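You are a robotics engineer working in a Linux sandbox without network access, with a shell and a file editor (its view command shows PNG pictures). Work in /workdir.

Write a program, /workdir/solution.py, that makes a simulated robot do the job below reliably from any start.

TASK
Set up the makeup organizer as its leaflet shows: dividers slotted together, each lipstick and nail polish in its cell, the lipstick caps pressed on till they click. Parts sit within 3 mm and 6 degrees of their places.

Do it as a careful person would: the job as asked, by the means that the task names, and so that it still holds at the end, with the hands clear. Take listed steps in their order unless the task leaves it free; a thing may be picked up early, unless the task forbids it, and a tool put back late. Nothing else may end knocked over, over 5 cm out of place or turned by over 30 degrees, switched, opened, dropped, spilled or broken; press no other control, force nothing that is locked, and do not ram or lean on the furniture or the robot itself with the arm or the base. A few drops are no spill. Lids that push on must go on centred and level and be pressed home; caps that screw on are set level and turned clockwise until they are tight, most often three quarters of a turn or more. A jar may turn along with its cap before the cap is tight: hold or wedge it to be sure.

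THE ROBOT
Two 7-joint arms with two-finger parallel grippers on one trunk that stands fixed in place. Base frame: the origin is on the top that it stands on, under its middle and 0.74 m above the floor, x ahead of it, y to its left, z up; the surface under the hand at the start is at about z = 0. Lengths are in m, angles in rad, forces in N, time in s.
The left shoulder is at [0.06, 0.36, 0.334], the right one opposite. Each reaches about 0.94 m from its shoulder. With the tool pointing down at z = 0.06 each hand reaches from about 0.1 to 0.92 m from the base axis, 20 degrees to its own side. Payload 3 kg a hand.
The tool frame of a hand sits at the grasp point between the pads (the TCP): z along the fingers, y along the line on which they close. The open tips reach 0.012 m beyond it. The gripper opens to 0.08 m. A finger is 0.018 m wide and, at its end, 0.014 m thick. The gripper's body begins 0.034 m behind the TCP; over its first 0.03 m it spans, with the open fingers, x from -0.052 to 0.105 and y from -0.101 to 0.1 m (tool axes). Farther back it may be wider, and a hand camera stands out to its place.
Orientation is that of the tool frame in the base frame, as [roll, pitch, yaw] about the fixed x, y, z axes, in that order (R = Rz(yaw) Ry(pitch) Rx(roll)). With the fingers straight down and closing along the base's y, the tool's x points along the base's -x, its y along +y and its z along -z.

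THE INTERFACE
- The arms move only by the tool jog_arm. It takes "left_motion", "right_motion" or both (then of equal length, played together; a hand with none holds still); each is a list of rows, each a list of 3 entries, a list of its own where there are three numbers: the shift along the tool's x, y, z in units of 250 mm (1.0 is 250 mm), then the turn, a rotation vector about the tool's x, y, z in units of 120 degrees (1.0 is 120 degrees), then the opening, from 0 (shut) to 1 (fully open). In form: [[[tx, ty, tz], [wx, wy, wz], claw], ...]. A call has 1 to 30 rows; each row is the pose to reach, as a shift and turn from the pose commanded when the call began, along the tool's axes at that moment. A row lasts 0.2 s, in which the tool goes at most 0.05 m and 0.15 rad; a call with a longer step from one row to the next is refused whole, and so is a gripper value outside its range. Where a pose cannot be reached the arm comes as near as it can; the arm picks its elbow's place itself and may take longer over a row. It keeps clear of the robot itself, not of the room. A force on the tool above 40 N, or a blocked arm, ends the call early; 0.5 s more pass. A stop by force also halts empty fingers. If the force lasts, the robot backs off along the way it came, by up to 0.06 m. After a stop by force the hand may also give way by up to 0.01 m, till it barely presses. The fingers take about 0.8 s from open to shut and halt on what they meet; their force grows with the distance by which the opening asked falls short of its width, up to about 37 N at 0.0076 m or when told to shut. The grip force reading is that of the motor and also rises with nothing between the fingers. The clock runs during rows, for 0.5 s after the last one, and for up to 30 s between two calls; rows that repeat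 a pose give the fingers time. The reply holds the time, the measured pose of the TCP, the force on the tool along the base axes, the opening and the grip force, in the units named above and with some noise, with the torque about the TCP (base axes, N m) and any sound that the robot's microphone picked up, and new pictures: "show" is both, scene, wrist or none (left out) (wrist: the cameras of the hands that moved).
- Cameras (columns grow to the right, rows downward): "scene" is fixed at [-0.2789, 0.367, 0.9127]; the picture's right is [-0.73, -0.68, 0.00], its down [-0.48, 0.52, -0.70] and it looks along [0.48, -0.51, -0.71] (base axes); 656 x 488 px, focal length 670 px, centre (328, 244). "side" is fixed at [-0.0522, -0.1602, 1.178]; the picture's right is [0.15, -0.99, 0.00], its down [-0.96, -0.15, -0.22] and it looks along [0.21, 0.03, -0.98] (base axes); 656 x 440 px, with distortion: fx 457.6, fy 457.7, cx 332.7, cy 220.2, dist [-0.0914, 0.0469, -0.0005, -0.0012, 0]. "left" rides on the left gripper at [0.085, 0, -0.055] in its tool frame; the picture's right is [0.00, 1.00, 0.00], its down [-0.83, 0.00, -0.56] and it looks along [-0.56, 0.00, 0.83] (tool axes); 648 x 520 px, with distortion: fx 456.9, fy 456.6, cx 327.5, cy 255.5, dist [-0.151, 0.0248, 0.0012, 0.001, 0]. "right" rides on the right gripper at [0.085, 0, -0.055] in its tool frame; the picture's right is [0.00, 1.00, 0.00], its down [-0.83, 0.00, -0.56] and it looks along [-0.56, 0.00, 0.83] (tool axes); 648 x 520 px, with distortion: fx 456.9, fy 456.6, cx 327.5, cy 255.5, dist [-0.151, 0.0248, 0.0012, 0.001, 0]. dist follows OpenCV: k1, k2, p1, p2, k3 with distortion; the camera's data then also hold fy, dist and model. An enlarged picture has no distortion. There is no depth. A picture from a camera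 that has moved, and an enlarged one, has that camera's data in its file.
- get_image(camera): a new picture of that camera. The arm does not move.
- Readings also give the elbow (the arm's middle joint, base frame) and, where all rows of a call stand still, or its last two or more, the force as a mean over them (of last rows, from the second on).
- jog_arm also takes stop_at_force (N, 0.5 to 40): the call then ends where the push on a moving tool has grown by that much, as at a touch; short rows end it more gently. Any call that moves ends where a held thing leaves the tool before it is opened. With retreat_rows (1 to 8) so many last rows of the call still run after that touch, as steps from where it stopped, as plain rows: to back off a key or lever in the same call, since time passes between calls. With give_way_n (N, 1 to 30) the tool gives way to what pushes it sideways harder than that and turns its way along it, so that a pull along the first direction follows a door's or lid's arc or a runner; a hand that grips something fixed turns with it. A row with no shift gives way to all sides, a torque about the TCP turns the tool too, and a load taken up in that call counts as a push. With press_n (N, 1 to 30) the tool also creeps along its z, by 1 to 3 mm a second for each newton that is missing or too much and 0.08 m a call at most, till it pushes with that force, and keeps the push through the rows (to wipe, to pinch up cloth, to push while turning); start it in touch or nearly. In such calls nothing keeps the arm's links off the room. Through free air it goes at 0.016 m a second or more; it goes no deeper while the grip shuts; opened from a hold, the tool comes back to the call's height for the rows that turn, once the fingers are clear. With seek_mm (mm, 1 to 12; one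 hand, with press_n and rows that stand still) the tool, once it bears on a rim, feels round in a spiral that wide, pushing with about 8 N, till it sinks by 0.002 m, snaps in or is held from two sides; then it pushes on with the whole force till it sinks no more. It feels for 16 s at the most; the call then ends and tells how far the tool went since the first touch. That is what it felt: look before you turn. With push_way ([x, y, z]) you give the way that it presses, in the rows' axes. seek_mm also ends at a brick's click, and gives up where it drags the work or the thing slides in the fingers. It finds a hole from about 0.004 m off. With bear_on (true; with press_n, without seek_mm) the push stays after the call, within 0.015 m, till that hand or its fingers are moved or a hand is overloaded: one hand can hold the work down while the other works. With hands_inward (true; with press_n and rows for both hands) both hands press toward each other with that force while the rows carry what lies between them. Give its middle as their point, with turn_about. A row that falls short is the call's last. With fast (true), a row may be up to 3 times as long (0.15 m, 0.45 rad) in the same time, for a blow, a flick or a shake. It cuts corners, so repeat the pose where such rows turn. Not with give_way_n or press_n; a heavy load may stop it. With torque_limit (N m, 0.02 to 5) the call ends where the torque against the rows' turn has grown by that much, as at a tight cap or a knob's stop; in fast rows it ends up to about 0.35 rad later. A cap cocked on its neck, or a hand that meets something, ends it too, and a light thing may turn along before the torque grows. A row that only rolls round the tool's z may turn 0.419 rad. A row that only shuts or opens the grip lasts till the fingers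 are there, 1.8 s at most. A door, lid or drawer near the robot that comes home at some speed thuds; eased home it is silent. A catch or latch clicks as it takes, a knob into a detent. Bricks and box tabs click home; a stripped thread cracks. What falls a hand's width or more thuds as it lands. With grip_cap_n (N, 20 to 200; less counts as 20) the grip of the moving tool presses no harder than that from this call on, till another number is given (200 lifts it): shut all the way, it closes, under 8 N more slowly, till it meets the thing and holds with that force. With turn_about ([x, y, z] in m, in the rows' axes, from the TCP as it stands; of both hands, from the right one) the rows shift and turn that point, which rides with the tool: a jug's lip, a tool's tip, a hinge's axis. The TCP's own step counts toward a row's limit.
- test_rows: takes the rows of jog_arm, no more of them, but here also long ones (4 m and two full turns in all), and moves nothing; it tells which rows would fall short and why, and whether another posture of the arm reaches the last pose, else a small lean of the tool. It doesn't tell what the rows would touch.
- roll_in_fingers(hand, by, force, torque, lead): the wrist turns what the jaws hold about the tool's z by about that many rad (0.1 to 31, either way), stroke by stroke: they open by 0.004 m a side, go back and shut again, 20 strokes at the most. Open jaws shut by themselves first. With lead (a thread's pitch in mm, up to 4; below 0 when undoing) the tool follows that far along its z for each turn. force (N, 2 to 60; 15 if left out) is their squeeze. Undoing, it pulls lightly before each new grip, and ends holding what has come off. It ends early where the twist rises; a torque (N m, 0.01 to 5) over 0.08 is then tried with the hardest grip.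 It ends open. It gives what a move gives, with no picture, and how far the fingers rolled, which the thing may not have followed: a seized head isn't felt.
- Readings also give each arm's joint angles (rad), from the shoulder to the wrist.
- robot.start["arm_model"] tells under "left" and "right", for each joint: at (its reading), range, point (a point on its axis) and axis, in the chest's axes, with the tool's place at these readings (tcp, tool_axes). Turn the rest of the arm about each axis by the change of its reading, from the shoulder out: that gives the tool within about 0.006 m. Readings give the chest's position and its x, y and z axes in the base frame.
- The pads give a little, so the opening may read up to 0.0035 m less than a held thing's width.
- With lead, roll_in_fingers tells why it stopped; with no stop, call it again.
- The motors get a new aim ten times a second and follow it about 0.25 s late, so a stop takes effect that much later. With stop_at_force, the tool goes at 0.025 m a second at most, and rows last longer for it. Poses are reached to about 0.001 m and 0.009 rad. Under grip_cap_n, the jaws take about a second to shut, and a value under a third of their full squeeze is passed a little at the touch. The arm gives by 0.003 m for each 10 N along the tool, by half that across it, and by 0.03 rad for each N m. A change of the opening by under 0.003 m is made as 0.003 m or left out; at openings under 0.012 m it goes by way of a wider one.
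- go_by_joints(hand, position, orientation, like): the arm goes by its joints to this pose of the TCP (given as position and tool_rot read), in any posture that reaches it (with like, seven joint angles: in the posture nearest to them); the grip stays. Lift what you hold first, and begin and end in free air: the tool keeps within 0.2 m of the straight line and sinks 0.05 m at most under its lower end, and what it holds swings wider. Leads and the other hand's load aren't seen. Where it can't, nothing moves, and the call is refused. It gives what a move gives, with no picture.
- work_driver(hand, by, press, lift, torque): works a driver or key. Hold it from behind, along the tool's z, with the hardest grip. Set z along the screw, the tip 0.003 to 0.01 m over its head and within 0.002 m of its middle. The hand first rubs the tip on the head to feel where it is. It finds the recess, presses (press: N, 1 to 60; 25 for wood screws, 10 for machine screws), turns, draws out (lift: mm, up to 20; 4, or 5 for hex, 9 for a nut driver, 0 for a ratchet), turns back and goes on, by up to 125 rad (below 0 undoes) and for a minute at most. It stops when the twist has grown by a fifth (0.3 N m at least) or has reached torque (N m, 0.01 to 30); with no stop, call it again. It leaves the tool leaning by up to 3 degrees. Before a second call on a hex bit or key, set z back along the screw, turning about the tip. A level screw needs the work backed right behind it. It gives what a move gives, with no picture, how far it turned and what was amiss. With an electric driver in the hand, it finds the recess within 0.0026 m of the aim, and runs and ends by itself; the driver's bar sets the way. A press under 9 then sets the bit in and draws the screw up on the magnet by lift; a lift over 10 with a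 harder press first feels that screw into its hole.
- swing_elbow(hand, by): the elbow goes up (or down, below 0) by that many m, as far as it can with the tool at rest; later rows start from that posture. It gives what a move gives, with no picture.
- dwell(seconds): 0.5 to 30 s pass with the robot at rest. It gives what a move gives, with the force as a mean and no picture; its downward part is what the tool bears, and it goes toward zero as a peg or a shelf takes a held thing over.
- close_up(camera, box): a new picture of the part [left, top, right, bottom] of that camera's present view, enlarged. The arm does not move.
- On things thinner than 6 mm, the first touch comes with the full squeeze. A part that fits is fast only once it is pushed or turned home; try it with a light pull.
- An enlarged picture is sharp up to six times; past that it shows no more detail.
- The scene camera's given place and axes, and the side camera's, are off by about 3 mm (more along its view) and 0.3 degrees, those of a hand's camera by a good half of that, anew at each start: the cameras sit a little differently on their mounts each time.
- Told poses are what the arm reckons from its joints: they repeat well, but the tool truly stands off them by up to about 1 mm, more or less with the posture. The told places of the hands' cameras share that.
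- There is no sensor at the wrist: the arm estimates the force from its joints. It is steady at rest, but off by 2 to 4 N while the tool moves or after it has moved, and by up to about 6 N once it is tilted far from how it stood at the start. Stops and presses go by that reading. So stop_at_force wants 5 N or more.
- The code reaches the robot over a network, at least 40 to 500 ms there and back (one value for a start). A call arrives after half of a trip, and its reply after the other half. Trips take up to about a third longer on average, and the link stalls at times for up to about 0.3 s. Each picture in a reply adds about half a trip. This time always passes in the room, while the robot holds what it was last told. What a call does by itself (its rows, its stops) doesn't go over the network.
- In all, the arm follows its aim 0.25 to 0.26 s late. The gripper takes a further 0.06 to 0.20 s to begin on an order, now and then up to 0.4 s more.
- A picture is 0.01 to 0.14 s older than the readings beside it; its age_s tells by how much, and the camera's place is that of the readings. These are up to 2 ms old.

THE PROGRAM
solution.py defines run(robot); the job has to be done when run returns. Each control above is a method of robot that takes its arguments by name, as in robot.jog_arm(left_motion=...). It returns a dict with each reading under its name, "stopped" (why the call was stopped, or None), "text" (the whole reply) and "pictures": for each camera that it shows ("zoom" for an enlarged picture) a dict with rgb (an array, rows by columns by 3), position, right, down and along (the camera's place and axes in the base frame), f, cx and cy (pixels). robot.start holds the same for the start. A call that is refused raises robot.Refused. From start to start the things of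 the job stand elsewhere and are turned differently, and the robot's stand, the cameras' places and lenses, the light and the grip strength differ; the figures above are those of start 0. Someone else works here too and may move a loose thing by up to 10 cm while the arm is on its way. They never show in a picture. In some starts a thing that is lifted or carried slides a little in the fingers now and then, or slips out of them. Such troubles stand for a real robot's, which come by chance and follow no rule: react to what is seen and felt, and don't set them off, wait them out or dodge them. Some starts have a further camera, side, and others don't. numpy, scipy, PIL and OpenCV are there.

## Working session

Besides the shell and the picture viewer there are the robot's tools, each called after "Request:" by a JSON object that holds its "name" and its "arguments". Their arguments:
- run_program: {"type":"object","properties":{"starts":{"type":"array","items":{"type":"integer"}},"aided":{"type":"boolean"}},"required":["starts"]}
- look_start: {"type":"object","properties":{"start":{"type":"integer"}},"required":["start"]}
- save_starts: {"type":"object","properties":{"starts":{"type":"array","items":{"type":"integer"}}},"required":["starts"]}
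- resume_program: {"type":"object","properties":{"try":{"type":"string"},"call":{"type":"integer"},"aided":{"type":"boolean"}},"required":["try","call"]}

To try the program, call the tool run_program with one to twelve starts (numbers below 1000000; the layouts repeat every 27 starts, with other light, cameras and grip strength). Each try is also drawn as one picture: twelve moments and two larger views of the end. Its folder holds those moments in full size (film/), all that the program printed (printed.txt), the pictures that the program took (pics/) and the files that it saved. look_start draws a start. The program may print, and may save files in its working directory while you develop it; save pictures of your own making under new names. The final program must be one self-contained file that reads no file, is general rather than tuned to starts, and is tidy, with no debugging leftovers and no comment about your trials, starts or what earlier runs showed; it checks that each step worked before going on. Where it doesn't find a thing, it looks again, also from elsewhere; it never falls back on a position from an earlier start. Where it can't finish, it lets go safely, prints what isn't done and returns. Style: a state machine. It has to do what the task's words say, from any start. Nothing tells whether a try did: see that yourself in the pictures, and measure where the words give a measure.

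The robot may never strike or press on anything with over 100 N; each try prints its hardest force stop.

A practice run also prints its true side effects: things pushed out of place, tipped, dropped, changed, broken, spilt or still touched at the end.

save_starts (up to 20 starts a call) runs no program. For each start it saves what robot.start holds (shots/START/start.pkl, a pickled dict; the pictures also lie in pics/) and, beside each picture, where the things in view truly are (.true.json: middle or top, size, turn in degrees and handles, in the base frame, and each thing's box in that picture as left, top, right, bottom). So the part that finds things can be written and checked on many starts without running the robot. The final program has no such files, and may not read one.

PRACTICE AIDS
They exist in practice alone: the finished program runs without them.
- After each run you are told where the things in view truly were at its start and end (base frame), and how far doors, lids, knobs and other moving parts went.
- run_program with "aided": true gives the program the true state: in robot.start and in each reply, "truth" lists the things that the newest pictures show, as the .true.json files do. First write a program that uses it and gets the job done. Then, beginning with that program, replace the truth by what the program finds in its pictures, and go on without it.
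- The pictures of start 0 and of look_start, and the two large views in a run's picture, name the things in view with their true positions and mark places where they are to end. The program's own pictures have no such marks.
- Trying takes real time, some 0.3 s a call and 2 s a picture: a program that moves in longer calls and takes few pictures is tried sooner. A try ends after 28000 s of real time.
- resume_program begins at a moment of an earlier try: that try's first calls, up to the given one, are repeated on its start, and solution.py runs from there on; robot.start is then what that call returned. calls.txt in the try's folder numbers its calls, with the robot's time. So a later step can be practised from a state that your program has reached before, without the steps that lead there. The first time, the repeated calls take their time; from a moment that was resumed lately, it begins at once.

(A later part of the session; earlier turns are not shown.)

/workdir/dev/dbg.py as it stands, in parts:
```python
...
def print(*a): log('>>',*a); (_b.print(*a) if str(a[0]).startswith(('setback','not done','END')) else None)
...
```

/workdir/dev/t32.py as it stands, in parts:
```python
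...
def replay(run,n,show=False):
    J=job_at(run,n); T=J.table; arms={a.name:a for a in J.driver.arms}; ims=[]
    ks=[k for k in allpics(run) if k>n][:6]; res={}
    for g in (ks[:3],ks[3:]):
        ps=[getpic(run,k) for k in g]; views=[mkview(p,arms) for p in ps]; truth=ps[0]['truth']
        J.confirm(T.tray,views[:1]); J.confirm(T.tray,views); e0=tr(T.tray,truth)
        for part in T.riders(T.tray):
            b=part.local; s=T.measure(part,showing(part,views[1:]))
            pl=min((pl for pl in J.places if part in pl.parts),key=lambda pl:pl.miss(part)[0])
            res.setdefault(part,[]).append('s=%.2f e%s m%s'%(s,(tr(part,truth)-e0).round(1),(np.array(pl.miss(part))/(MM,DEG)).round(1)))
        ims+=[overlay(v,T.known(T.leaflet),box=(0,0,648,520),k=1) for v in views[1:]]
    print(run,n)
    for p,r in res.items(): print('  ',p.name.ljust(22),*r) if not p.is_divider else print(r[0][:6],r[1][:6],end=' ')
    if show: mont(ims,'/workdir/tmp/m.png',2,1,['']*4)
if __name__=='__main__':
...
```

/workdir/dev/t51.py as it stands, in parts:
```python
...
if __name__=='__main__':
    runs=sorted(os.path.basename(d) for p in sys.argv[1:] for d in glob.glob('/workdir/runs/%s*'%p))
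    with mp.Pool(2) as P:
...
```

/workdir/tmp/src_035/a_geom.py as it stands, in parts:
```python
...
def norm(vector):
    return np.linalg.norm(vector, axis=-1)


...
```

Request:
{"name": "run_program", "arguments": {"starts": [200,201,202,203,204,205,206,207,208,209,210,211]}}

```text
start 200: the program ran to its end; ended at 1388 s after 824 calls; force stops 0; side effects: none; picture: runs/035_start200/film.png
truly, at the start (base frame, m): makeup organizer middle [0.254, -0.073, 0.017], turned -69.0 degrees; long divider middle [0.319, 0.138, 0.022], turned -96.0 degrees; short divider middle [0.279, 0.143, 0.022], turned -96.0 degrees; short divider middle [0.24, 0.147, 0.022], turned -96.0 degrees; short divider middle [0.2, 0.152, 0.022], turned -96.0 degrees; red lipstick middle [0.24, -0.426, 0.033], turned 122.0 degrees; red nail polish middle [0.461, -0.066, 0.036], turned -43.0 degrees; pink lipstick middle [0.39, -0.359, 0.033], turned 82.0 degrees; pink nail polish middle [0.177, -0.246, 0.036], turned -139.0 degrees; orange lipstick middle [0.296, -0.25, 0.033], turned -39.0 degrees; orange nail polish middle [0.448, -0.372, 0.036], turned 25.0 degrees; purple lipstick middle [0.328, -0.386, 0.033], turned -20.0 degrees; purple nail polish middle [0.533, -0.478, 0.036], turned 146.0 degrees; lipstick cap middle [0.35, -0.508, 0.012], turned 158.0 degrees; lipstick cap middle [0.379, -0.249, 0.012], turned 4.0 degrees; lipstick cap middle [0.385, -0.035, 0.012], turned 98.0 degrees
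truly, at the end (base frame, m): makeup organizer middle [0.255, -0.074, 0.017], turned -69.0 degrees; long divider middle [0.251, -0.076, 0.024], turned -69.0 degrees; short divider middle [0.269, -0.111, 0.024], turned 21.0 degrees; short divider middle [0.255, -0.074, 0.024], turned 21.0 degrees; short divider middle [0.24, -0.037, 0.024], turned 20.0 degrees; red lipstick middle [0.215, -0.023, 0.043], turned -97.0 degrees; red nail polish middle [0.249, -0.013, 0.046], turned -158.0 degrees; pink lipstick middle [0.228, -0.062, 0.043], turned 132.0 degrees; pink nail polish middle [0.261, -0.05, 0.046], turned -159.0 degrees; orange lipstick middle [0.244, -0.1, 0.043], turned 162.0 degrees; orange nail polish middle [0.277, -0.088, 0.046], turned 110.0 degrees; purple lipstick middle [0.257, -0.137, 0.043], turned -105.0 degrees; purple nail polish middle [0.291, -0.125, 0.046], turned -160.0 degrees; lipstick cap middle [0.244, -0.1, 0.063], turned -40.0 degrees; lipstick cap middle [0.215, -0.023, 0.063], turned 66.0 degrees; lipstick cap middle [0.228, -0.062, 0.063], turned -40.0 degrees
setback: the lipstick cap did not go in
setback: the lipstick cap did not go in
setback: the lipstick cap did not go in

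start 201: the program ran to its end; ended at 1346 s after 828 calls; force stops 0; side effects: none; picture: runs/035_start201/film.png
truly, at the start (base frame, m): makeup organizer middle [0.232, 0.086, 0.017], turned 24.0 degrees; long divider middle [0.462, 0.259, 0.022], turned -94.0 degrees; short divider middle [0.422, 0.261, 0.022], turned -94.0 degrees; short divider middle [0.382, 0.264, 0.022], turned -94.0 degrees; short divider middle [0.343, 0.267, 0.022], turned -94.0 degrees; red lipstick middle [0.307, -0.069, 0.033], turned 93.0 degrees; red nail polish middle [0.226, -0.328, 0.036], turned 14.0 degrees; pink lipstick middle [0.068, -0.083, 0.033], turned -134.0 degrees; pink nail polish middle [0.213, -0.468, 0.036], turned -86.0 degrees; orange lipstick middle [0.428, -0.474, 0.033], turned -13.0 degrees; orange nail polish middle [0.416, -0.255, 0.036], turned 143.0 degrees; purple lipstick middle [0.364, -0.326, 0.033], turned -144.0 degrees; purple nail polish middle [0.373, -0.401, 0.036], turned 48.0 degrees; lipstick cap middle [0.398, 0.005, 0.012], turned -101.0 degrees; lipstick cap middle [0.342, -0.132, 0.012], turned -166.0 degrees; lipstick cap middle [0.22, -0.042, 0.012], turned 54.0 degrees
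truly, at the end (base frame, m): makeup organizer middle [0.233, 0.086, 0.017], turned 24.0 degrees; long divider middle [0.235, 0.083, 0.024], turned 24.0 degrees; short divider middle [0.269, 0.103, 0.024], turned 114.0 degrees; short divider middle [0.196, 0.07, 0.024], turned 114.0 degrees; short divider middle [0.233, 0.086, 0.024], turned 114.0 degrees; red lipstick middle [0.186, 0.043, 0.043], turned 71.0 degrees; red nail polish middle [0.17, 0.077, 0.046], turned -67.0 degrees; pink lipstick middle [0.222, 0.06, 0.043], turned -110.0 degrees; pink nail polish middle [0.209, 0.094, 0.046], turned 114.0 degrees; orange lipstick middle [0.259, 0.075, 0.043], turned 41.0 degrees; orange nail polish middle [0.244, 0.109, 0.046], turned -156.0 degrees; purple lipstick middle [0.296, 0.092, 0.043], turned 135.0 degrees; purple nail polish middle [0.281, 0.124, 0.046], turned 114.0 degrees; lipstick cap middle [0.186, 0.043, 0.063], turned -21.0 degrees; lipstick cap middle [0.222, 0.06, 0.063], turned -8.0 degrees; lipstick cap middle [0.296, 0.092, 0.063], turned -35.0 degrees
setback: things near the lipstick cap have moved

start 202: the program ran to its end; ended at 1351 s after 786 calls; force stops 0; side effects: none; picture: runs/035_start202/film.png
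truly, at the start (base frame, m): makeup organizer middle [0.195, -0.051, 0.017], turned -173.0 degrees; long divider middle [0.315, 0.135, 0.022], turned -68.0 degrees; short divider middle [0.278, 0.12, 0.022], turned -68.0 degrees; short divider middle [0.241, 0.105, 0.022], turned -68.0 degrees; short divider middle [0.204, 0.09, 0.022], turned -68.0 degrees; red lipstick middle [0.354, -0.189, 0.033], turned -75.0 degrees; red nail polish middle [0.359, -0.022, 0.036], turned -3.0 degrees; pink lipstick middle [0.578, -0.461, 0.033], turned -103.0 degrees; pink nail polish middle [0.316, -0.301, 0.036], turned 108.0 degrees; orange lipstick middle [0.385, -0.095, 0.033], turned 17.0 degrees; orange nail polish middle [0.479, -0.378, 0.036], turned -141.0 degrees; purple lipstick middle [0.423, -0.232, 0.033], turned 154.0 degrees; purple nail polish middle [0.277, -0.229, 0.036], turned -104.0 degrees; lipstick cap middle [0.443, -0.545, 0.012], turned 115.0 degrees; lipstick cap middle [0.328, -0.456, 0.012], turned 14.0 degrees; lipstick cap middle [0.457, -0.012, 0.012], turned -161.0 degrees
truly, at the end (base frame, m): makeup organizer middle [0.196, -0.051, 0.017], turned -173.0 degrees; long divider middle [0.196, -0.047, 0.024], turned 7.0 degrees; short divider middle [0.196, -0.051, 0.024], turned -83.0 degrees; short divider middle [0.236, -0.046, 0.024], turned -83.0 degrees; short divider middle [0.156, -0.056, 0.024], turned -83.0 degrees; red lipstick middle [0.254, -0.023, 0.043], turned -113.0 degrees; red nail polish middle [0.257, -0.059, 0.046], turned -84.0 degrees; pink lipstick middle [0.214, -0.029, 0.043], turned 39.0 degrees; pink nail polish middle [0.219, -0.065, 0.046], turned 8.0 degrees; orange lipstick middle [0.175, -0.034,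 0.043], turned -141.0 degrees; orange nail polish middle [0.178, -0.07, 0.046], turned -83.0 degrees; purple lipstick middle [0.136, -0.04, 0.043], turned 11.0 degrees; purple nail polish middle [0.139, -0.075, 0.046], turned 98.0 degrees; lipstick cap middle [0.214, -0.029, 0.063], turned 21.0 degrees; lipstick cap middle [0.254, -0.023, 0.063], turned 52.0 degrees; lipstick cap middle [0.175, -0.034, 0.063], turned -14.0 degrees

start 203: the program ran to its end; ended at 1485 s after 862 calls; force stops 0; side effects: none; picture: runs/035_start203/film.png
truly, at the start (base frame, m): makeup organizer middle [0.255, 0.048, 0.017], turned 89.0 degrees; long divider middle [0.447, 0.204, 0.022], turned -116.0 degrees; short divider middle [0.411, 0.222, 0.022], turned -116.0 degrees; short divider middle [0.375, 0.239, 0.022], turned -116.0 degrees; short divider middle [0.339, 0.257, 0.022], turned -116.0 degrees; red lipstick middle [0.157, -0.165, 0.033], turned -5.0 degrees; red nail polish middle [0.429, -0.014, 0.036], turned 156.0 degrees; pink lipstick middle [0.449, -0.382, 0.033], turned 113.0 degrees; pink nail polish middle [0.294, -0.156, 0.036], turned -55.0 degrees; orange lipstick middle [0.232, -0.317, 0.033], turned -96.0 degrees; orange nail polish middle [0.286, -0.392, 0.036], turned 178.0 degrees; purple lipstick middle [0.292, -0.213, 0.033], turned 49.0 degrees; purple nail polish middle [0.612, -0.304, 0.036], turned 31.0 degrees; lipstick cap middle [0.302, -0.265, 0.012], turned -79.0 degrees; lipstick cap middle [0.371, 0.011, 0.012], turned -150.0 degrees; lipstick cap middle [0.095, -0.117, 0.012], turned 25.0 degrees
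truly, at the end (base frame, m): makeup organizer middle [0.255, 0.048, 0.017], turned 89.0 degrees; long divider middle [0.259, 0.048, 0.024], turned 89.0 degrees; short divider middle [0.253, 0.009, 0.024], turned 179.0 degrees; short divider middle [0.254, 0.049, 0.024], turned 179.0 degrees; short divider middle [0.255, 0.089, 0.024], turned 179.0 degrees; red lipstick middle [0.274, -0.011, 0.043], turned 8.0 degrees; red nail polish middle [0.237, -0.011, 0.046], turned 179.0 degrees; pink lipstick middle [0.273, 0.027, 0.043], turned 171.0 degrees; pink nail polish middle [0.238, 0.029, 0.046], turned -1.0 degrees; orange lipstick middle [0.276, 0.067, 0.043], turned 173.0 degrees; orange nail polish middle [0.24, 0.069, 0.046], turned -1.0 degrees; purple lipstick middle [0.276, 0.108, 0.043], turned 17.0 degrees; purple nail polish middle [0.24, 0.109, 0.046], turned -91.0 degrees; lipstick cap middle [0.273, 0.027, 0.063], turned -45.0 degrees; lipstick cap middle [0.276, 0.067, 0.063], turned 43.0 degrees; lipstick cap middle [0.274, -0.011, 0.063], turned 58.0 degrees
setback: the lipstick cap did not go in
setback: the lipstick cap did not go in

start 204: the program ran to its end; ended at 1597 s after 934 calls; force stops 0; side effects: none; picture: runs/035_start204/film.png
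truly, at the start (base frame, m): makeup organizer middle [0.369, -0.114, 0.017], turned -92.0 degrees; long divider middle [0.353, 0.094, 0.022], turned -73.0 degrees; short divider middle [0.315, 0.082, 0.022], turned -73.0 degrees; short divider middle [0.277, 0.071, 0.022], turned -73.0 degrees; short divider middle [0.238, 0.059, 0.022], turned -73.0 degrees; red lipstick middle [0.249, -0.055, 0.033], turned -15.0 degrees; red nail polish middle [0.351, -0.339, 0.036], turned -85.0 degrees; pink lipstick middle [0.256, -0.103, 0.033], turned -43.0 degrees; pink nail polish middle [0.192, -0.35, 0.036], turned 11.0 degrees; orange lipstick middle [0.285, -0.479, 0.033], turned -125.0 degrees; orange nail polish middle [0.614, -0.295, 0.036], turned 112.0 degrees; purple lipstick middle [0.191, -0.141, 0.033], turned -55.0 degrees; purple nail polish middle [0.288, -0.334, 0.036], turned -37.0 degrees; lipstick cap middle [0.263, -0.228, 0.012], turned 24.0 degrees; lipstick cap middle [0.467, -0.113, 0.012], turned -141.0 degrees; lipstick cap middle [0.115, -0.237, 0.012], turned -140.0 degrees
truly, at the end (base frame, m): makeup organizer middle [0.369, -0.115, 0.017], turned -92.0 degrees; long divider middle [0.365, -0.115, 0.024], turned -92.0 degrees; short divider middle [0.369, -0.115, 0.024], turned -2.0 degrees; short divider middle [0.37, -0.075, 0.024], turned -2.0 degrees; short divider middle [0.368, -0.155, 0.024], turned -2.0 degrees; red lipstick middle [0.351, -0.055, 0.043], turned -166.0 degrees; red nail polish middle [0.386, -0.056, 0.046], turned -95.0 degrees; pink lipstick middle [0.349, -0.094, 0.043], turned -15.0 degrees; pink nail polish middle [0.386, -0.096, 0.046], turned -5.0 degrees; orange lipstick middle [0.348, -0.135, 0.043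], turned -157.0 degrees; orange nail polish middle [0.384, -0.136, 0.046], turned 177.0 degrees; purple lipstick middle [0.346, -0.174, 0.043], turned -118.0 degrees; purple nail polish middle [0.382, -0.175, 0.046], turned -92.0 degrees; lipstick cap middle [0.348, -0.135, 0.063], turned -44.0 degrees; lipstick cap middle [0.351, -0.055, 0.063], turned -74.0 degrees; lipstick cap middle [0.346, -0.174, 0.063], turned -153.0 degrees
setback: the lipstick cap did not go in
setback: the lipstick cap did not go in
setback: the lipstick cap did not go in
setback: the lipstick cap did not go in
setback: the lipstick cap did not go in
setback: the lipstick cap slipped out of the fingers
setback: the lipstick cap did not go in

start 205: the program ran to its end; ended at 1590 s after 821 calls; force stops 0; side effects: none; picture: runs/035_start205/film.png
truly, at the start (base frame, m): makeup organizer middle [0.207, -0.063, 0.017], turned 16.0 degrees; long divider middle [0.388, 0.183, 0.022], turned -87.0 degrees; short divider middle [0.348, 0.181, 0.022], turned -87.0 degrees; short divider middle [0.308, 0.179, 0.022], turned -87.0 degrees; short divider middle [0.268, 0.177, 0.022], turned -87.0 degrees; red lipstick middle [0.211, -0.163, 0.033], turned -91.0 degrees; red nail polish middle [0.354, -0.33, 0.036], turned 71.0 degrees; pink lipstick middle [0.434, -0.138, 0.033], turned 154.0 degrees; pink nail polish middle [0.29, -0.171, 0.036], turned 178.0 degrees; orange lipstick middle [0.36, -0.424, 0.033], turned -52.0 degrees; orange nail polish middle [0.356, -0.108, 0.036], turned 123.0 degrees; purple lipstick middle [0.367, -0.539, 0.033], turned 139.0 degrees; purple nail polish middle [0.277, -0.257, 0.036], turned -38.0 degrees; lipstick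 cap middle [0.393, -0.008, 0.012], turned 119.0 degrees; lipstick cap middle [0.428, -0.192, 0.012], turned 101.0 degrees; lipstick cap middle [0.457, -0.402, 0.012], turned -115.0 degrees
truly, at the end (base frame, m): makeup organizer middle [0.208, -0.063, 0.017], turned 16.0 degrees; long divider middle [0.21, -0.067, 0.024], turned -164.0 degrees; short divider middle [0.208, -0.063, 0.024], turned 106.0 degrees; short divider middle [0.17, -0.074, 0.024], turned 106.0 degrees; short divider middle [0.247, -0.052, 0.024], turned 106.0 degrees; red lipstick middle [0.156, -0.098, 0.043], turned 0.0 degrees; red nail polish middle [0.146, -0.065, 0.046], turned -75.0 degrees; pink lipstick middle [0.195, -0.088, 0.043], turned -86.0 degrees; pink nail polish middle [0.185, -0.053, 0.046], turned 15.0 degrees; orange lipstick middle [0.233, -0.078, 0.043], turned -7.0 degrees; orange nail polish middle [0.224, -0.043, 0.046], turned 106.0 degrees; purple lipstick middle [0.271, -0.066, 0.043], turned -175.0 degrees; purple nail polish middle [0.262, -0.032, 0.046], turned -75.0 degrees; lipstick cap middle [0.195, -0.088, 0.063], turned 62.0 degrees; lipstick cap middle [0.233, -0.078, 0.063], turned 48.0 degrees; lipstick cap middle [0.156, -0.098, 0.063], turned 44.0 degrees

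start 206: the program ran to its end; ended at 1831 s after 1027 calls; force stops 0; side effects: none; picture: runs/035_start206/film.png
truly, at the start (base frame, m): makeup organizer middle [0.276, -0.06, 0.017], turned -3.0 degrees; long divider middle [0.275, 0.089, 0.022], turned -114.0 degrees; short divider middle [0.238, 0.105, 0.022], turned -114.0 degrees; short divider middle [0.202, 0.121, 0.022], turned -114.0 degrees; short divider middle [0.165, 0.137, 0.022], turned -114.0 degrees; red lipstick middle [0.223, -0.178, 0.033], turned -12.0 degrees; red nail polish middle [0.521, -0.353, 0.036], turned 36.0 degrees; pink lipstick middle [0.343, -0.167, 0.033], turned 137.0 degrees; pink nail polish middle [0.342, -0.32, 0.036], turned 115.0 degrees; orange lipstick middle [0.048, -0.228, 0.033], turned -171.0 degrees; orange nail polish middle [0.337, -0.407, 0.036], turned -48.0 degrees; purple lipstick middle [0.366, 0.029, 0.033], turned -151.0 degrees; purple nail polish middle [0.348, -0.222, 0.036], turned 172.0 degrees; lipstick cap middle [0.161, -0.445, 0.012], turned 20.0 degrees; lipstick cap middle [0.253, -0.293, 0.012], turned -90.0 degrees; lipstick cap middle [0.376, -0.592, 0.012], turned 2.0 degrees
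truly, at the end (base frame, m): makeup organizer middle [0.276, -0.06, 0.017], turned -3.0 degrees; long divider middle [0.276, -0.064, 0.024], turned 176.0 degrees; short divider middle [0.236, -0.057, 0.024], turned 86.0 degrees; short divider middle [0.276, -0.06, 0.024], turned 86.0 degrees; short divider middle [0.316, -0.062, 0.024], turned 86.0 degrees; red lipstick middle [0.215, -0.077, 0.043], turned 14.0 degrees; red nail polish middle [0.218, -0.041, 0.046], turned 176.0 degrees; pink lipstick middle [0.255, -0.08, 0.043], turned -107.0 degrees; pink nail polish middle [0.257, -0.042, 0.046], turned 177.0 degrees; orange lipstick middle [0.296, -0.082, 0.043], turned 65.0 degrees; orange nail polish middle [0.298, -0.045, 0.046], turned -3.0 degrees; purple lipstick middle [0.336, -0.085, 0.043], turned 86.0 degrees; purple nail polish middle [0.337, -0.048, 0.046], turned 178.0 degrees; lipstick cap middle [0.296, -0.082, 0.063], turned -43.0 degrees; lipstick cap middle [0.255, -0.08, 0.063], turned -13.0 degrees; lipstick cap middle [0.215, -0.077, 0.063], turned 42.0 degrees
setback: the lipstick cap did not go in
setback: the lipstick cap did not go in
setback: the lipstick cap did not go in
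setback: the lipstick cap did not go in
setback: the lipstick cap did not go in
setback: the lipstick cap did not go in
setback: the lipstick cap did not go in

start 207: the program ran to its end; ended at 1582 s after 843 calls; force stops 0; side effects: none; picture: runs/035_start207/film.png
truly, at the start (base frame, m): makeup organizer middle [0.257, 0.102, 0.017], turned -171.0 degrees; long divider middle [0.424, 0.265, 0.022], turned -72.0 degrees; short divider middle [0.386, 0.253, 0.022], turned -72.0 degrees; short divider middle [0.348, 0.24, 0.022], turned -72.0 degrees; short divider middle [0.31, 0.228, 0.022], turned -72.0 degrees; red lipstick middle [0.43, -0.353, 0.033], turned -14.0 degrees; red nail polish middle [0.212, -0.428, 0.036], turned -174.0 degrees; pink lipstick middle [0.298, -0.319, 0.033], turned -138.0 degrees; pink nail polish middle [0.325, -0.182, 0.036], turned -18.0 degrees; orange lipstick middle [0.327, -0.078, 0.033], turned 103.0 degrees; orange nail polish middle [0.397, 0.079, 0.036], turned -160.0 degrees; purple lipstick middle [0.421, -0.245, 0.033], turned -41.0 degrees; purple nail polish middle [0.57, -0.316, 0.036], turned -64.0 degrees; lipstick cap middle [0.304, -0.011, 0.012], turned 162.0 degrees; lipstick cap middle [0.36, -0.314, 0.012], turned 110.0 degrees; lipstick cap middle [0.449, -0.074, 0.012], turned 37.0 degrees
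truly, at the end (base frame, m): makeup organizer middle [0.257, 0.102, 0.017], turned -171.0 degrees; long divider middle [0.257, 0.106, 0.024], turned 9.0 degrees; short divider middle [0.257, 0.102, 0.024], turned -80.0 degrees; short divider middle [0.297, 0.109, 0.024], turned -81.0 degrees; short divider middle [0.218, 0.095, 0.024], turned -81.0 degrees; red lipstick middle [0.312, 0.132, 0.043], turned -20.0 degrees; red nail polish middle [0.319, 0.096, 0.046], turned 99.0 degrees; pink lipstick middle [0.274, 0.124, 0.043], turned -157.0 degrees; pink nail polish middle [0.28, 0.09, 0.046], turned 9.0 degrees; orange lipstick middle [0.234, 0.119, 0.043], turned -8.0 degrees; orange nail polish middle [0.24, 0.083, 0.046], turned -80.0 degrees; purple lipstick middle [0.196, 0.112, 0.043], turned 118.0 degrees; purple nail polish middle [0.201, 0.077, 0.046], turned -80.0 degrees; lipstick cap middle [0.234, 0.119, 0.063], turned -35.0 degrees; lipstick cap middle [0.312, 0.132, 0.063], turned 55.0 degrees; lipstick cap middle [0.196, 0.112, 0.063], turned -37.0 degrees

start 208: the program ran to its end; ended at 1502 s after 864 calls; force stops 0; side effects: none; picture: runs/035_start208/film.png
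truly, at the start (base frame, m): makeup organizer middle [0.276, -0.025, 0.017], turned 147.0 degrees; long divider middle [0.454, 0.131, 0.022], turned -94.0 degrees; short divider middle [0.414, 0.134, 0.022], turned -94.0 degrees; short divider middle [0.374, 0.137, 0.022], turned -94.0 degrees; short divider middle [0.334, 0.14, 0.022], turned -94.0 degrees; red lipstick middle [0.364, -0.281, 0.033], turned -5.0 degrees; red nail polish middle [0.354, -0.159, 0.036], turned -165.0 degrees; pink lipstick middle [0.195, -0.16, 0.033], turned 134.0 degrees; pink nail polish middle [0.569, -0.397, 0.036], turned -96.0 degrees; orange lipstick middle [0.324, -0.498, 0.033], turned -112.0 degrees; orange nail polish middle [0.417, -0.301, 0.036], turned 168.0 degrees; purple lipstick middle [0.193, -0.376, 0.033], turned 68.0 degrees; purple nail polish middle [0.257, -0.155, 0.036], turned -163.0 degrees; lipstick cap middle [0.188, -0.464, 0.012], turned 137.0 degrees; lipstick cap middle [0.413, -0.077, 0.012], turned -88.0 degrees; lipstick cap middle [0.453, -0.007, 0.012], turned 55.0 degrees
truly, at the end (base frame, m): makeup organizer middle [0.277, -0.025, 0.017], turned 147.0 degrees; long divider middle [0.279, -0.022, 0.024], turned 147.0 degrees; short divider middle [0.277, -0.025, 0.024], turned -122.0 degrees; short divider middle [0.31, -0.047, 0.024], turned -123.0 degrees; short divider middle [0.243, -0.004, 0.024], turned -123.0 degrees; red lipstick middle [0.337, -0.041, 0.043], turned -23.0 degrees; red nail polish middle [0.319, -0.071, 0.046], turned 57.0 degrees; pink lipstick middle [0.304, -0.019, 0.043], turned 161.0 degrees; pink nail polish middle [0.286, -0.049, 0.046], turned -32.0 degrees; orange lipstick middle [0.271, 0.002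, 0.043], turned 35.0 degrees; orange nail polish middle [0.251, -0.028, 0.046], turned -122.0 degrees; purple lipstick middle [0.237, 0.024, 0.043], turned 139.0 degrees; purple nail polish middle [0.218, -0.006, 0.046], turned -123.0 degrees; lipstick cap middle [0.271, 0.002, 0.063], turned 113.0 degrees; lipstick cap middle [0.304, -0.019, 0.063], turned 103.0 degrees; lipstick cap middle [0.237, 0.024, 0.063], turned 148.0 degrees
setback: the short divider did not go in
setback: the short divider did not go in

start 209: the program ran to its end; ended at 1712 s after 923 calls; force stops 0; side effects: none; picture: runs/035_start209/film.png
truly, at the start (base frame, m): makeup organizer middle [0.356, -0.2, 0.017], turned -96.0 degrees; long divider middle [0.397, 0.164, 0.022], turned -95.0 degrees; short divider middle [0.357, 0.168, 0.022], turned -95.0 degrees; short divider middle [0.317, 0.171, 0.022], turned -95.0 degrees; short divider middle [0.277, 0.174, 0.022], turned -95.0 degrees; red lipstick middle [0.618, -0.42, 0.033], turned -118.0 degrees; red nail polish middle [0.501, -0.415, 0.036], turned -21.0 degrees; pink lipstick middle [0.385, -0.075, 0.033], turned -9.0 degrees; pink nail polish middle [0.273, -0.334, 0.036], turned 18.0 degrees; orange lipstick middle [0.121, -0.146, 0.033], turned 169.0 degrees; orange nail polish middle [0.26, -0.03, 0.036], turned 150.0 degrees; purple lipstick middle [0.375, -0.376, 0.033], turned 128.0 degrees; purple nail polish middle [0.38, -0.444, 0.036], turned 74.0 degrees; lipstick cap middle [0.237, -0.193, 0.012], turned -164.0 degrees; lipstick cap middle [0.168, -0.111, 0.012], turned -109.0 degrees; lipstick cap middle [0.261, -0.416, 0.012], turned -22.0 degrees
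truly, at the end (base frame, m): makeup organizer middle [0.356, -0.2, 0.017], turned -96.0 degrees; long divider middle [0.351, -0.199, 0.024], turned -96.0 degrees; short divider middle [0.355, -0.2, 0.024], turned -5.0 degrees; short divider middle [0.352, -0.239, 0.024], turned -5.0 degrees; short divider middle [0.36, -0.16, 0.024], turned -6.0 degrees; red lipstick middle [0.341, -0.138, 0.043], turned 11.0 degrees; red nail polish middle [0.377, -0.142, 0.046], turned -8.0 degrees; pink lipstick middle [0.338, -0.179, 0.043], turned -164.0 degrees; pink nail polish middle [0.373, -0.181, 0.046], turned -5.0 degrees; orange lipstick middle [0.334, -0.219, 0.043], turned 44.0 degrees; orange nail polish middle [0.369, -0.221, 0.046], turned 85.0 degrees; purple lipstick middle [0.33, -0.257, 0.043], turned 108.0 degrees; purple nail polish middle [0.366, -0.261, 0.046], turned 84.0 degrees; lipstick cap middle [0.338, -0.179, 0.063], turned 43.0 degrees; lipstick cap middle [0.334, -0.219, 0.063], turned -103.0 degrees; lipstick cap middle [0.341, -0.138, 0.063], turned 52.0 degrees
setback: the hand met something on its way to the lipstick cap
setback: the hand met something on its way to the lipstick cap
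setback: the hand met something on its way to the lipstick cap
setback: things near the lipstick cap have moved
setback: the lipstick cap did not go in
setback: the hand met something on its way to the lipstick cap

start 210: the program ran to its end; ended at 1353 s after 823 calls; force stops 0; side effects: none; picture: runs/035_start210/film.png
truly, at the start (base frame, m): makeup organizer middle [0.272, 0.025, 0.017], turned 0.0 degrees; long divider middle [0.376, 0.194, 0.022], turned -75.0 degrees; short divider middle [0.337, 0.183, 0.022], turned -75.0 degrees; short divider middle [0.299, 0.173, 0.022], turned -75.0 degrees; short divider middle [0.26, 0.162, 0.022], turned -75.0 degrees; red lipstick middle [0.369, -0.066, 0.033], turned 2.0 degrees; red nail polish middle [0.335, -0.125, 0.036], turned -114.0 degrees; pink lipstick middle [0.23, -0.082, 0.033], turned 163.0 degrees; pink nail polish middle [0.423, -0.487, 0.036], turned 13.0 degrees; orange lipstick middle [0.285, -0.252, 0.033], turned -9.0 degrees; orange nail polish middle [0.162, -0.427, 0.036], turned 54.0 degrees; purple lipstick middle [0.405, -0.207, 0.033], turned 58.0 degrees; purple nail polish middle [0.372, -0.381, 0.036], turned -66.0 degrees; lipstick cap middle [0.244, -0.193, 0.012], turned -33.0 degrees; lipstick cap middle [0.259, -0.434, 0.012], turned 14.0 degrees; lipstick cap middle [0.328, -0.502, 0.012], turned 26.0 degrees
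truly, at the end (base frame, m): makeup organizer middle [0.273, 0.025, 0.017], turned 0.0 degrees; long divider middle [0.273, 0.021, 0.024], turned 0.0 degrees; short divider middle [0.312, 0.025, 0.024], turned 90.0 degrees; short divider middle [0.233, 0.025, 0.024], turned 90.0 degrees; short divider middle [0.273, 0.026, 0.024], turned 90.0 degrees; red lipstick middle [0.213, 0.006, 0.043], turned 1.0 degrees; red nail polish middle [0.212, 0.042, 0.046], turned -180.0 degrees; pink lipstick middle [0.253, 0.006, 0.043], turned -137.0 degrees; pink nail polish middle [0.253, 0.041, 0.046], turned 91.0 degrees; orange lipstick middle [0.292, 0.006, 0.043], turned 66.0 degrees; orange nail polish middle [0.293, 0.042, 0.046], turned -180.0 degrees; purple lipstick middle [0.332, 0.006, 0.043], turned 148.0 degrees; purple nail polish middle [0.333, 0.041, 0.046], turned 0.0 degrees; lipstick cap middle [0.253, 0.006, 0.063], turned -27.0 degrees; lipstick cap middle [0.292, 0.006, 0.063], turned 28.0 degrees; lipstick cap middle [0.332, 0.006, 0.063], turned 59.0 degrees
setback: the lipstick cap did not go in

start 211: the program ran to its end; ended at 1344 s after 764 calls; force stops 0; side effects: none; picture: runs/035_start211/film.png
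truly, at the start (base frame, m): makeup organizer middle [0.386, 0.005, 0.017], turned 11.0 degrees; long divider middle [0.423, 0.255, 0.022], turned -104.0 degrees; short divider middle [0.384, 0.265, 0.022], turned -104.0 degrees; short divider middle [0.345, 0.274, 0.022], turned -104.0 degrees; short divider middle [0.307, 0.284, 0.022], turned -104.0 degrees; red lipstick middle [0.104, -0.23, 0.033], turned 145.0 degrees; red nail polish middle [0.35, 0.165, 0.036], turned -56.0 degrees; pink lipstick middle [0.44, -0.214, 0.033], turned -89.0 degrees; pink nail polish middle [0.319, -0.329, 0.036], turned -102.0 degrees; orange lipstick middle [0.154, -0.252, 0.033], turned -90.0 degrees; orange nail polish middle [0.203, -0.17, 0.036], turned -13.0 degrees; purple lipstick middle [0.294, -0.107, 0.033], turned -9.0 degrees; purple nail polish middle [0.402, -0.381, 0.036], turned -85.0 degrees; lipstick cap middle [0.333, -0.492, 0.012], turned -20.0 degrees; lipstick cap middle [0.53, -0.4, 0.012], turned 78.0 degrees; lipstick cap middle [0.367, -0.101, 0.012], turned -81.0 degrees
truly, at the end (base frame, m): makeup organizer middle [0.386, 0.005, 0.017], turned 11.0 degrees; long divider middle [0.387, 0.001, 0.024], turned 11.0 degrees; short divider middle [0.386, 0.005, 0.024], turned 101.0 degrees; short divider middle [0.347, -0.003, 0.024], turned 101.0 degrees; short divider middle [0.425, 0.012, 0.024], turned 101.0 degrees; red lipstick middle [0.331, -0.027, 0.043], turned 36.0 degrees; red nail polish middle [0.324, 0.009, 0.046], turned 10.0 degrees; pink lipstick middle [0.37, -0.018, 0.043], turned -108.0 degrees; pink nail polish middle [0.364, 0.017, 0.046], turned -169.0 degrees; orange lipstick middle [0.41, -0.012, 0.043], turned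 -139.0 degrees; orange nail polish middle [0.403, 0.023, 0.046], turned 100.0 degrees; purple lipstick middle [0.449, -0.003, 0.043], turned -58.0 degrees; purple nail polish middle [0.442, 0.031, 0.046], turned 10.0 degrees; lipstick cap middle [0.331, -0.027, 0.063], turned 40.0 degrees; lipstick cap middle [0.37, -0.018, 0.063], turned -19.0 degrees; lipstick cap middle [0.449, -0.003, 0.063], turned 55.0 degrees
setback: the lipstick cap did not go in
```

```bash
cd /workdir; cmp solution.py tmp/solution_035.py && echo same; ls runs/035_start200 runs/035_start200/film; ls runs/035_start200/pics | tail -8; cat runs/035_start204/printed.txt | head -20; tail -5 runs/035_start200/calls.txt | cut -c1-200
```

```text
same
runs/035_start200:
calls.txt
film
film.png
pics
printed.txt
solution.py

runs/035_start200/film:
00_0s.png
01_54s.png
02_91s.png
03_151s.png
04_215s.png
05_336s.png
06_470s.png
07_685s.png
08_807s.png
09_1003s.png
10_1178s.png
11_1388s.png
873_zoom.json
873_zoom.png
880_left.json
880_left.png
881_zoom.json
881_zoom.png
882_zoom.json
882_zoom.png
setback: the lipstick cap did not go in
setback: the lipstick cap did not go in
setback: the lipstick cap did not go in
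setback: the lipstick cap did not go in
setback: the lipstick cap did not go in
setback: the lipstick cap slipped out of the fingers
setback: the lipstick cap did not go in
820 1380.8 s close_up
821 1380.9 s close_up
822 1383.7 s go_by_joints
823 1385.5 s go_by_joints
824 1388.0 s go_by_joints
```

View /workdir/runs/035_start204/film.png

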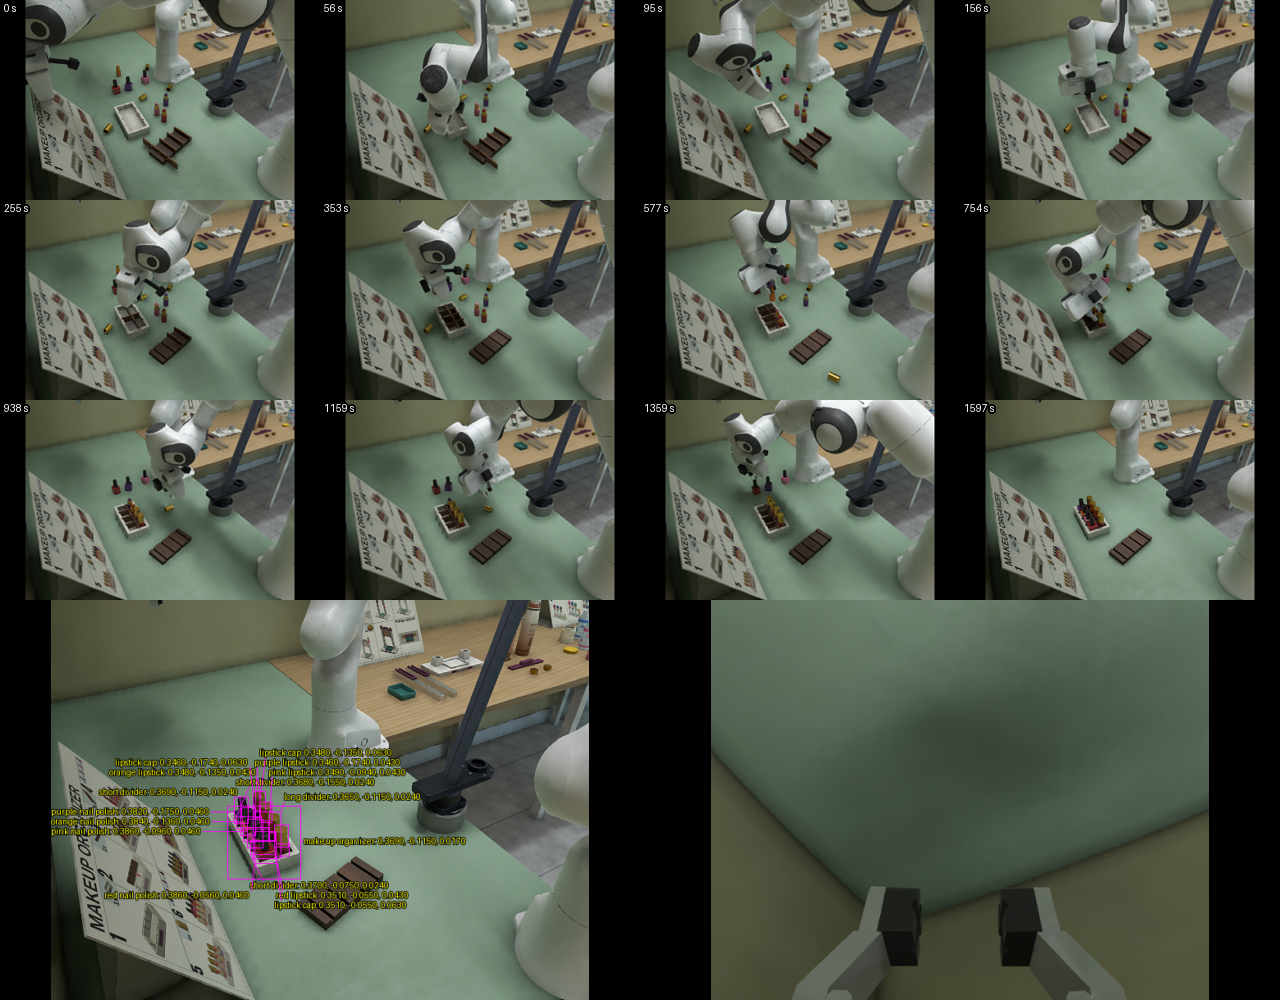

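```bash
cd /workdir; cat > dev/ends.py <<'E'
# ends.py PREFIX: the last inspection picture of each try, cut to the tray
import sys,glob,json,cv2,numpy as np,os
tiles=[]
for d in sorted(glob.glob('/workdir/runs/%s*'%sys.argv[1])):
    fs=sorted(glob.glob(d+'/pics/*.png'),key=lambda f:int(os.path.basename(f).split('_')[0]))
    z=[f for f in fs if 'zoom' in f][-2:]
    im=np.hstack([cv2.resize(cv2.imread(f),(320,256),interpolation=cv2.INTER_AREA) for f in z])
    cv2.putText(im,d.split('start')[-1],(4,20),0,0.7,(0,255,255),2); tiles.append(im)
while len(tiles)%2: tiles.append(0*tiles[0])
rows=[np.hstack(tiles[k:k+2]) for k in range(0,len(tiles),2)]
cv2.imwrite('/workdir/tmp/m.png',np.vstack(rows))
E
python3 dev/ends.py 035
```

```text
(no output)
```

View /workdir/tmp/m.png

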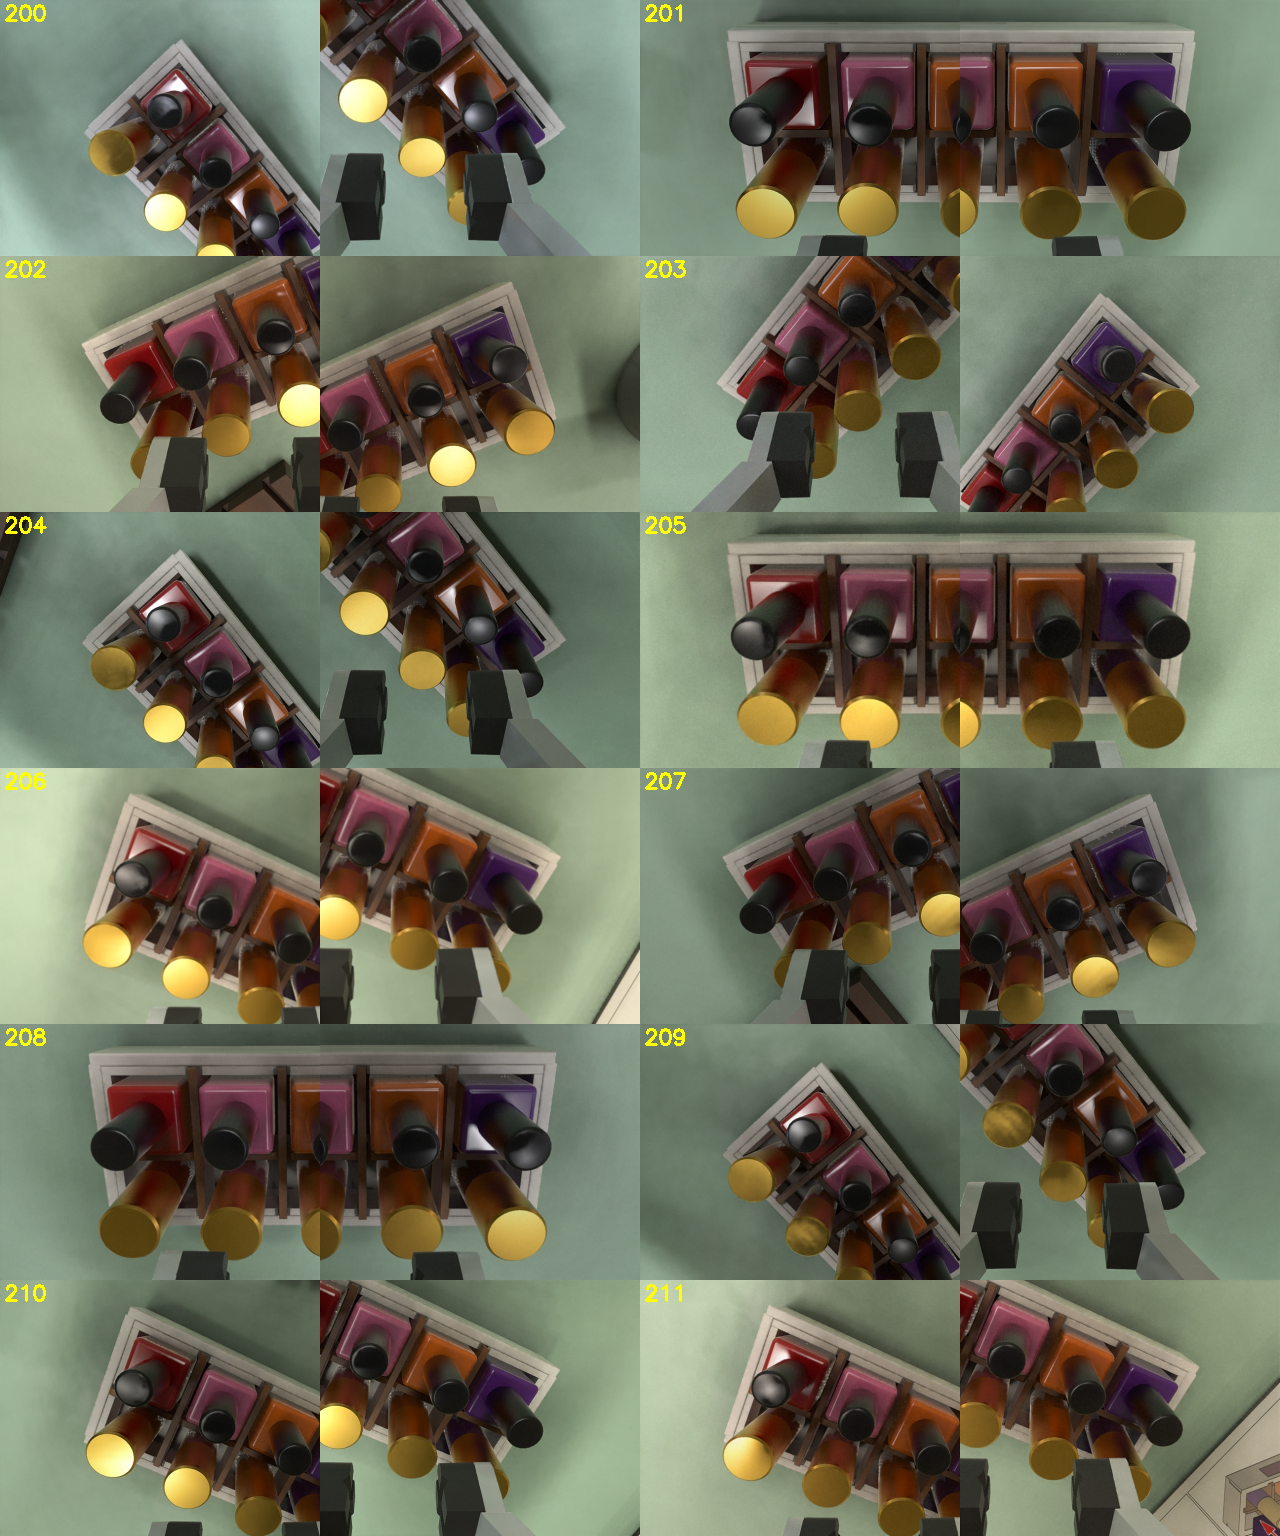

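```bash
cd /workdir; cat > dev/meas.py <<'E'
# rows: start; tray x y yaw; long; 3 shorts (x y yaw); then per colour lipstick x y, polish x y yaw   (mm, degrees)
import sys,numpy as np
for line in open(sys.argv[1]):
    v=[float(x) for x in line.split()]; s=int(v[0]); T=np.array(v[1:3]); a=v[3]; r=np.radians(a)
    R=np.array([[np.cos(r),-np.sin(r)],[np.sin(r),np.cos(r)]]); loc=lambda p:(np.array(p)-T)@R
    w=lambda d,p:abs((d+p/2)%p-p/2); e=[];t=[]
    e.append(('long',np.linalg.norm(loc(v[4:6])-(0,-4)))); t.append(w(v[6]-a,180))
    for k in range(3):
        p=loc(v[7+3*k:9+3*k]); e.append(('short',np.linalg.norm(p-(round(p[0]/40)*40,0)))); t.append(w(v[9+3*k]-a-90,360))
    for k,x in enumerate((-60,-20,20,60)):
        u=v[16+5*k:21+5*k]; e+= [('lip%d'%k,np.linalg.norm(loc(u[:2])-(x,-20))),('pol%d'%k,np.linalg.norm(loc(u[2:4])-(x,16)))]; t.append(w(u[4]-a,90))
    n,m=max(e,key=lambda x:x[1]); print(s,'worst %.1f mm (%s), %.0f deg'%(m,n,max(t)))
E
cat > tmp/e035.txt <<'E'
200 255 -74 -69 251 -76 -69 269 -111 21 255 -74 21 240 -37 20 215 -23 249 -13 -158 228 -62 261 -50 -159 244 -100 277 -88 110 257 -137 291 -125 -160
201 233 86 24 235 83 24 269 103 114 196 70 114 233 86 114 186 43 170 77 -67 222 60 209 94 114 259 75 244 109 -156 296 92 281 124 114
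202 196 -51 -173 196 -47 7 196 -51 -83 236 -46 -83 156 -56 -83 254 -23 257 -59 -84 214 -29 219 -65 8 175 -34 178 -70 -83 136 -40 139 -75 98
203 255 48 89 259 48 89 253 9 179 254 49 179 255 89 179 274 -11 237 -11 179 273 27 238 29 -1 276 67 240 69 -1 276 108 240 109 -91
204 369 -115 -92 365 -115 -92 369 -115 -2 370 -75 -2 368 -155 -2 351 -55 386 -56 -95 349 -94 386 -96 -5 348 -135 384 -136 177 346 -174 382 -175 -92
205 208 -63 16 210 -67 -164 208 -63 106 170 -74 106 247 -52 106 156 -98 146 -65 -75 195 -88 185 -53 15 233 -78 224 -43 106 271 -66 262 -32 -75
206 276 -60 -3 276 -64 176 236 -57 86 276 -60 86 316 -62 86 215 -77 218 -41 176 255 -80 257 -42 177 296 -82 298 -45 -3 336 -85 337 -48 178
207 257 102 -171 257 106 9 257 102 -80 297 109 -81 218 95 -81 312 132 319 96 99 274 124 280 90 9 234 119 240 83 -80 196 112 201 77 -80
208 277 -25 147 279 -22 147 277 -25 -122 310 -47 -123 243 -4 -123 337 -41 319 -71 57 304 -19 286 -49 -32 271 2 251 -28 -122 237 24 218 -6 -123
209 356 -200 -96 351 -199 -96 355 -200 -5 352 -239 -5 360 -160 -6 341 -138 377 -142 -8 338 -179 373 -181 -5 334 -219 369 -221 85 330 -257 366 -261 84
210 273 25 0 273 21 0 312 25 90 233 25 90 273 26 90 213 6 212 42 -180 253 6 253 41 91 292 6 293 42 -180 332 6 333 41 0
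211 386 5 11 387 1 11 386 5 101 347 -3 101 425 12 101 331 -27 324 9 10 370 -18 364 17 -169 410 -12 403 23 100 449 -3 442 31 10
E
python3 dev/meas.py tmp/e035.txt
```

```text
200 worst 2.2 mm (lip0), 1 deg
201 worst 1.9 mm (pol0), 1 deg
202 worst 2.5 mm (lip3), 1 deg
203 worst 1.8 mm (lip1), 0 deg
204 worst 1.2 mm (pol0), 3 deg
205 worst 1.5 mm (pol2), 1 deg
206 worst 2.2 mm (lip3), 1 deg
207 worst 1.4 mm (lip3), 1 deg
208 worst 1.2 mm (lip0), 1 deg
209 worst 1.4 mm (lip0), 2 deg
210 worst 1.4 mm (pol0), 1 deg
211 worst 1.6 mm (pol2), 1 deg
```

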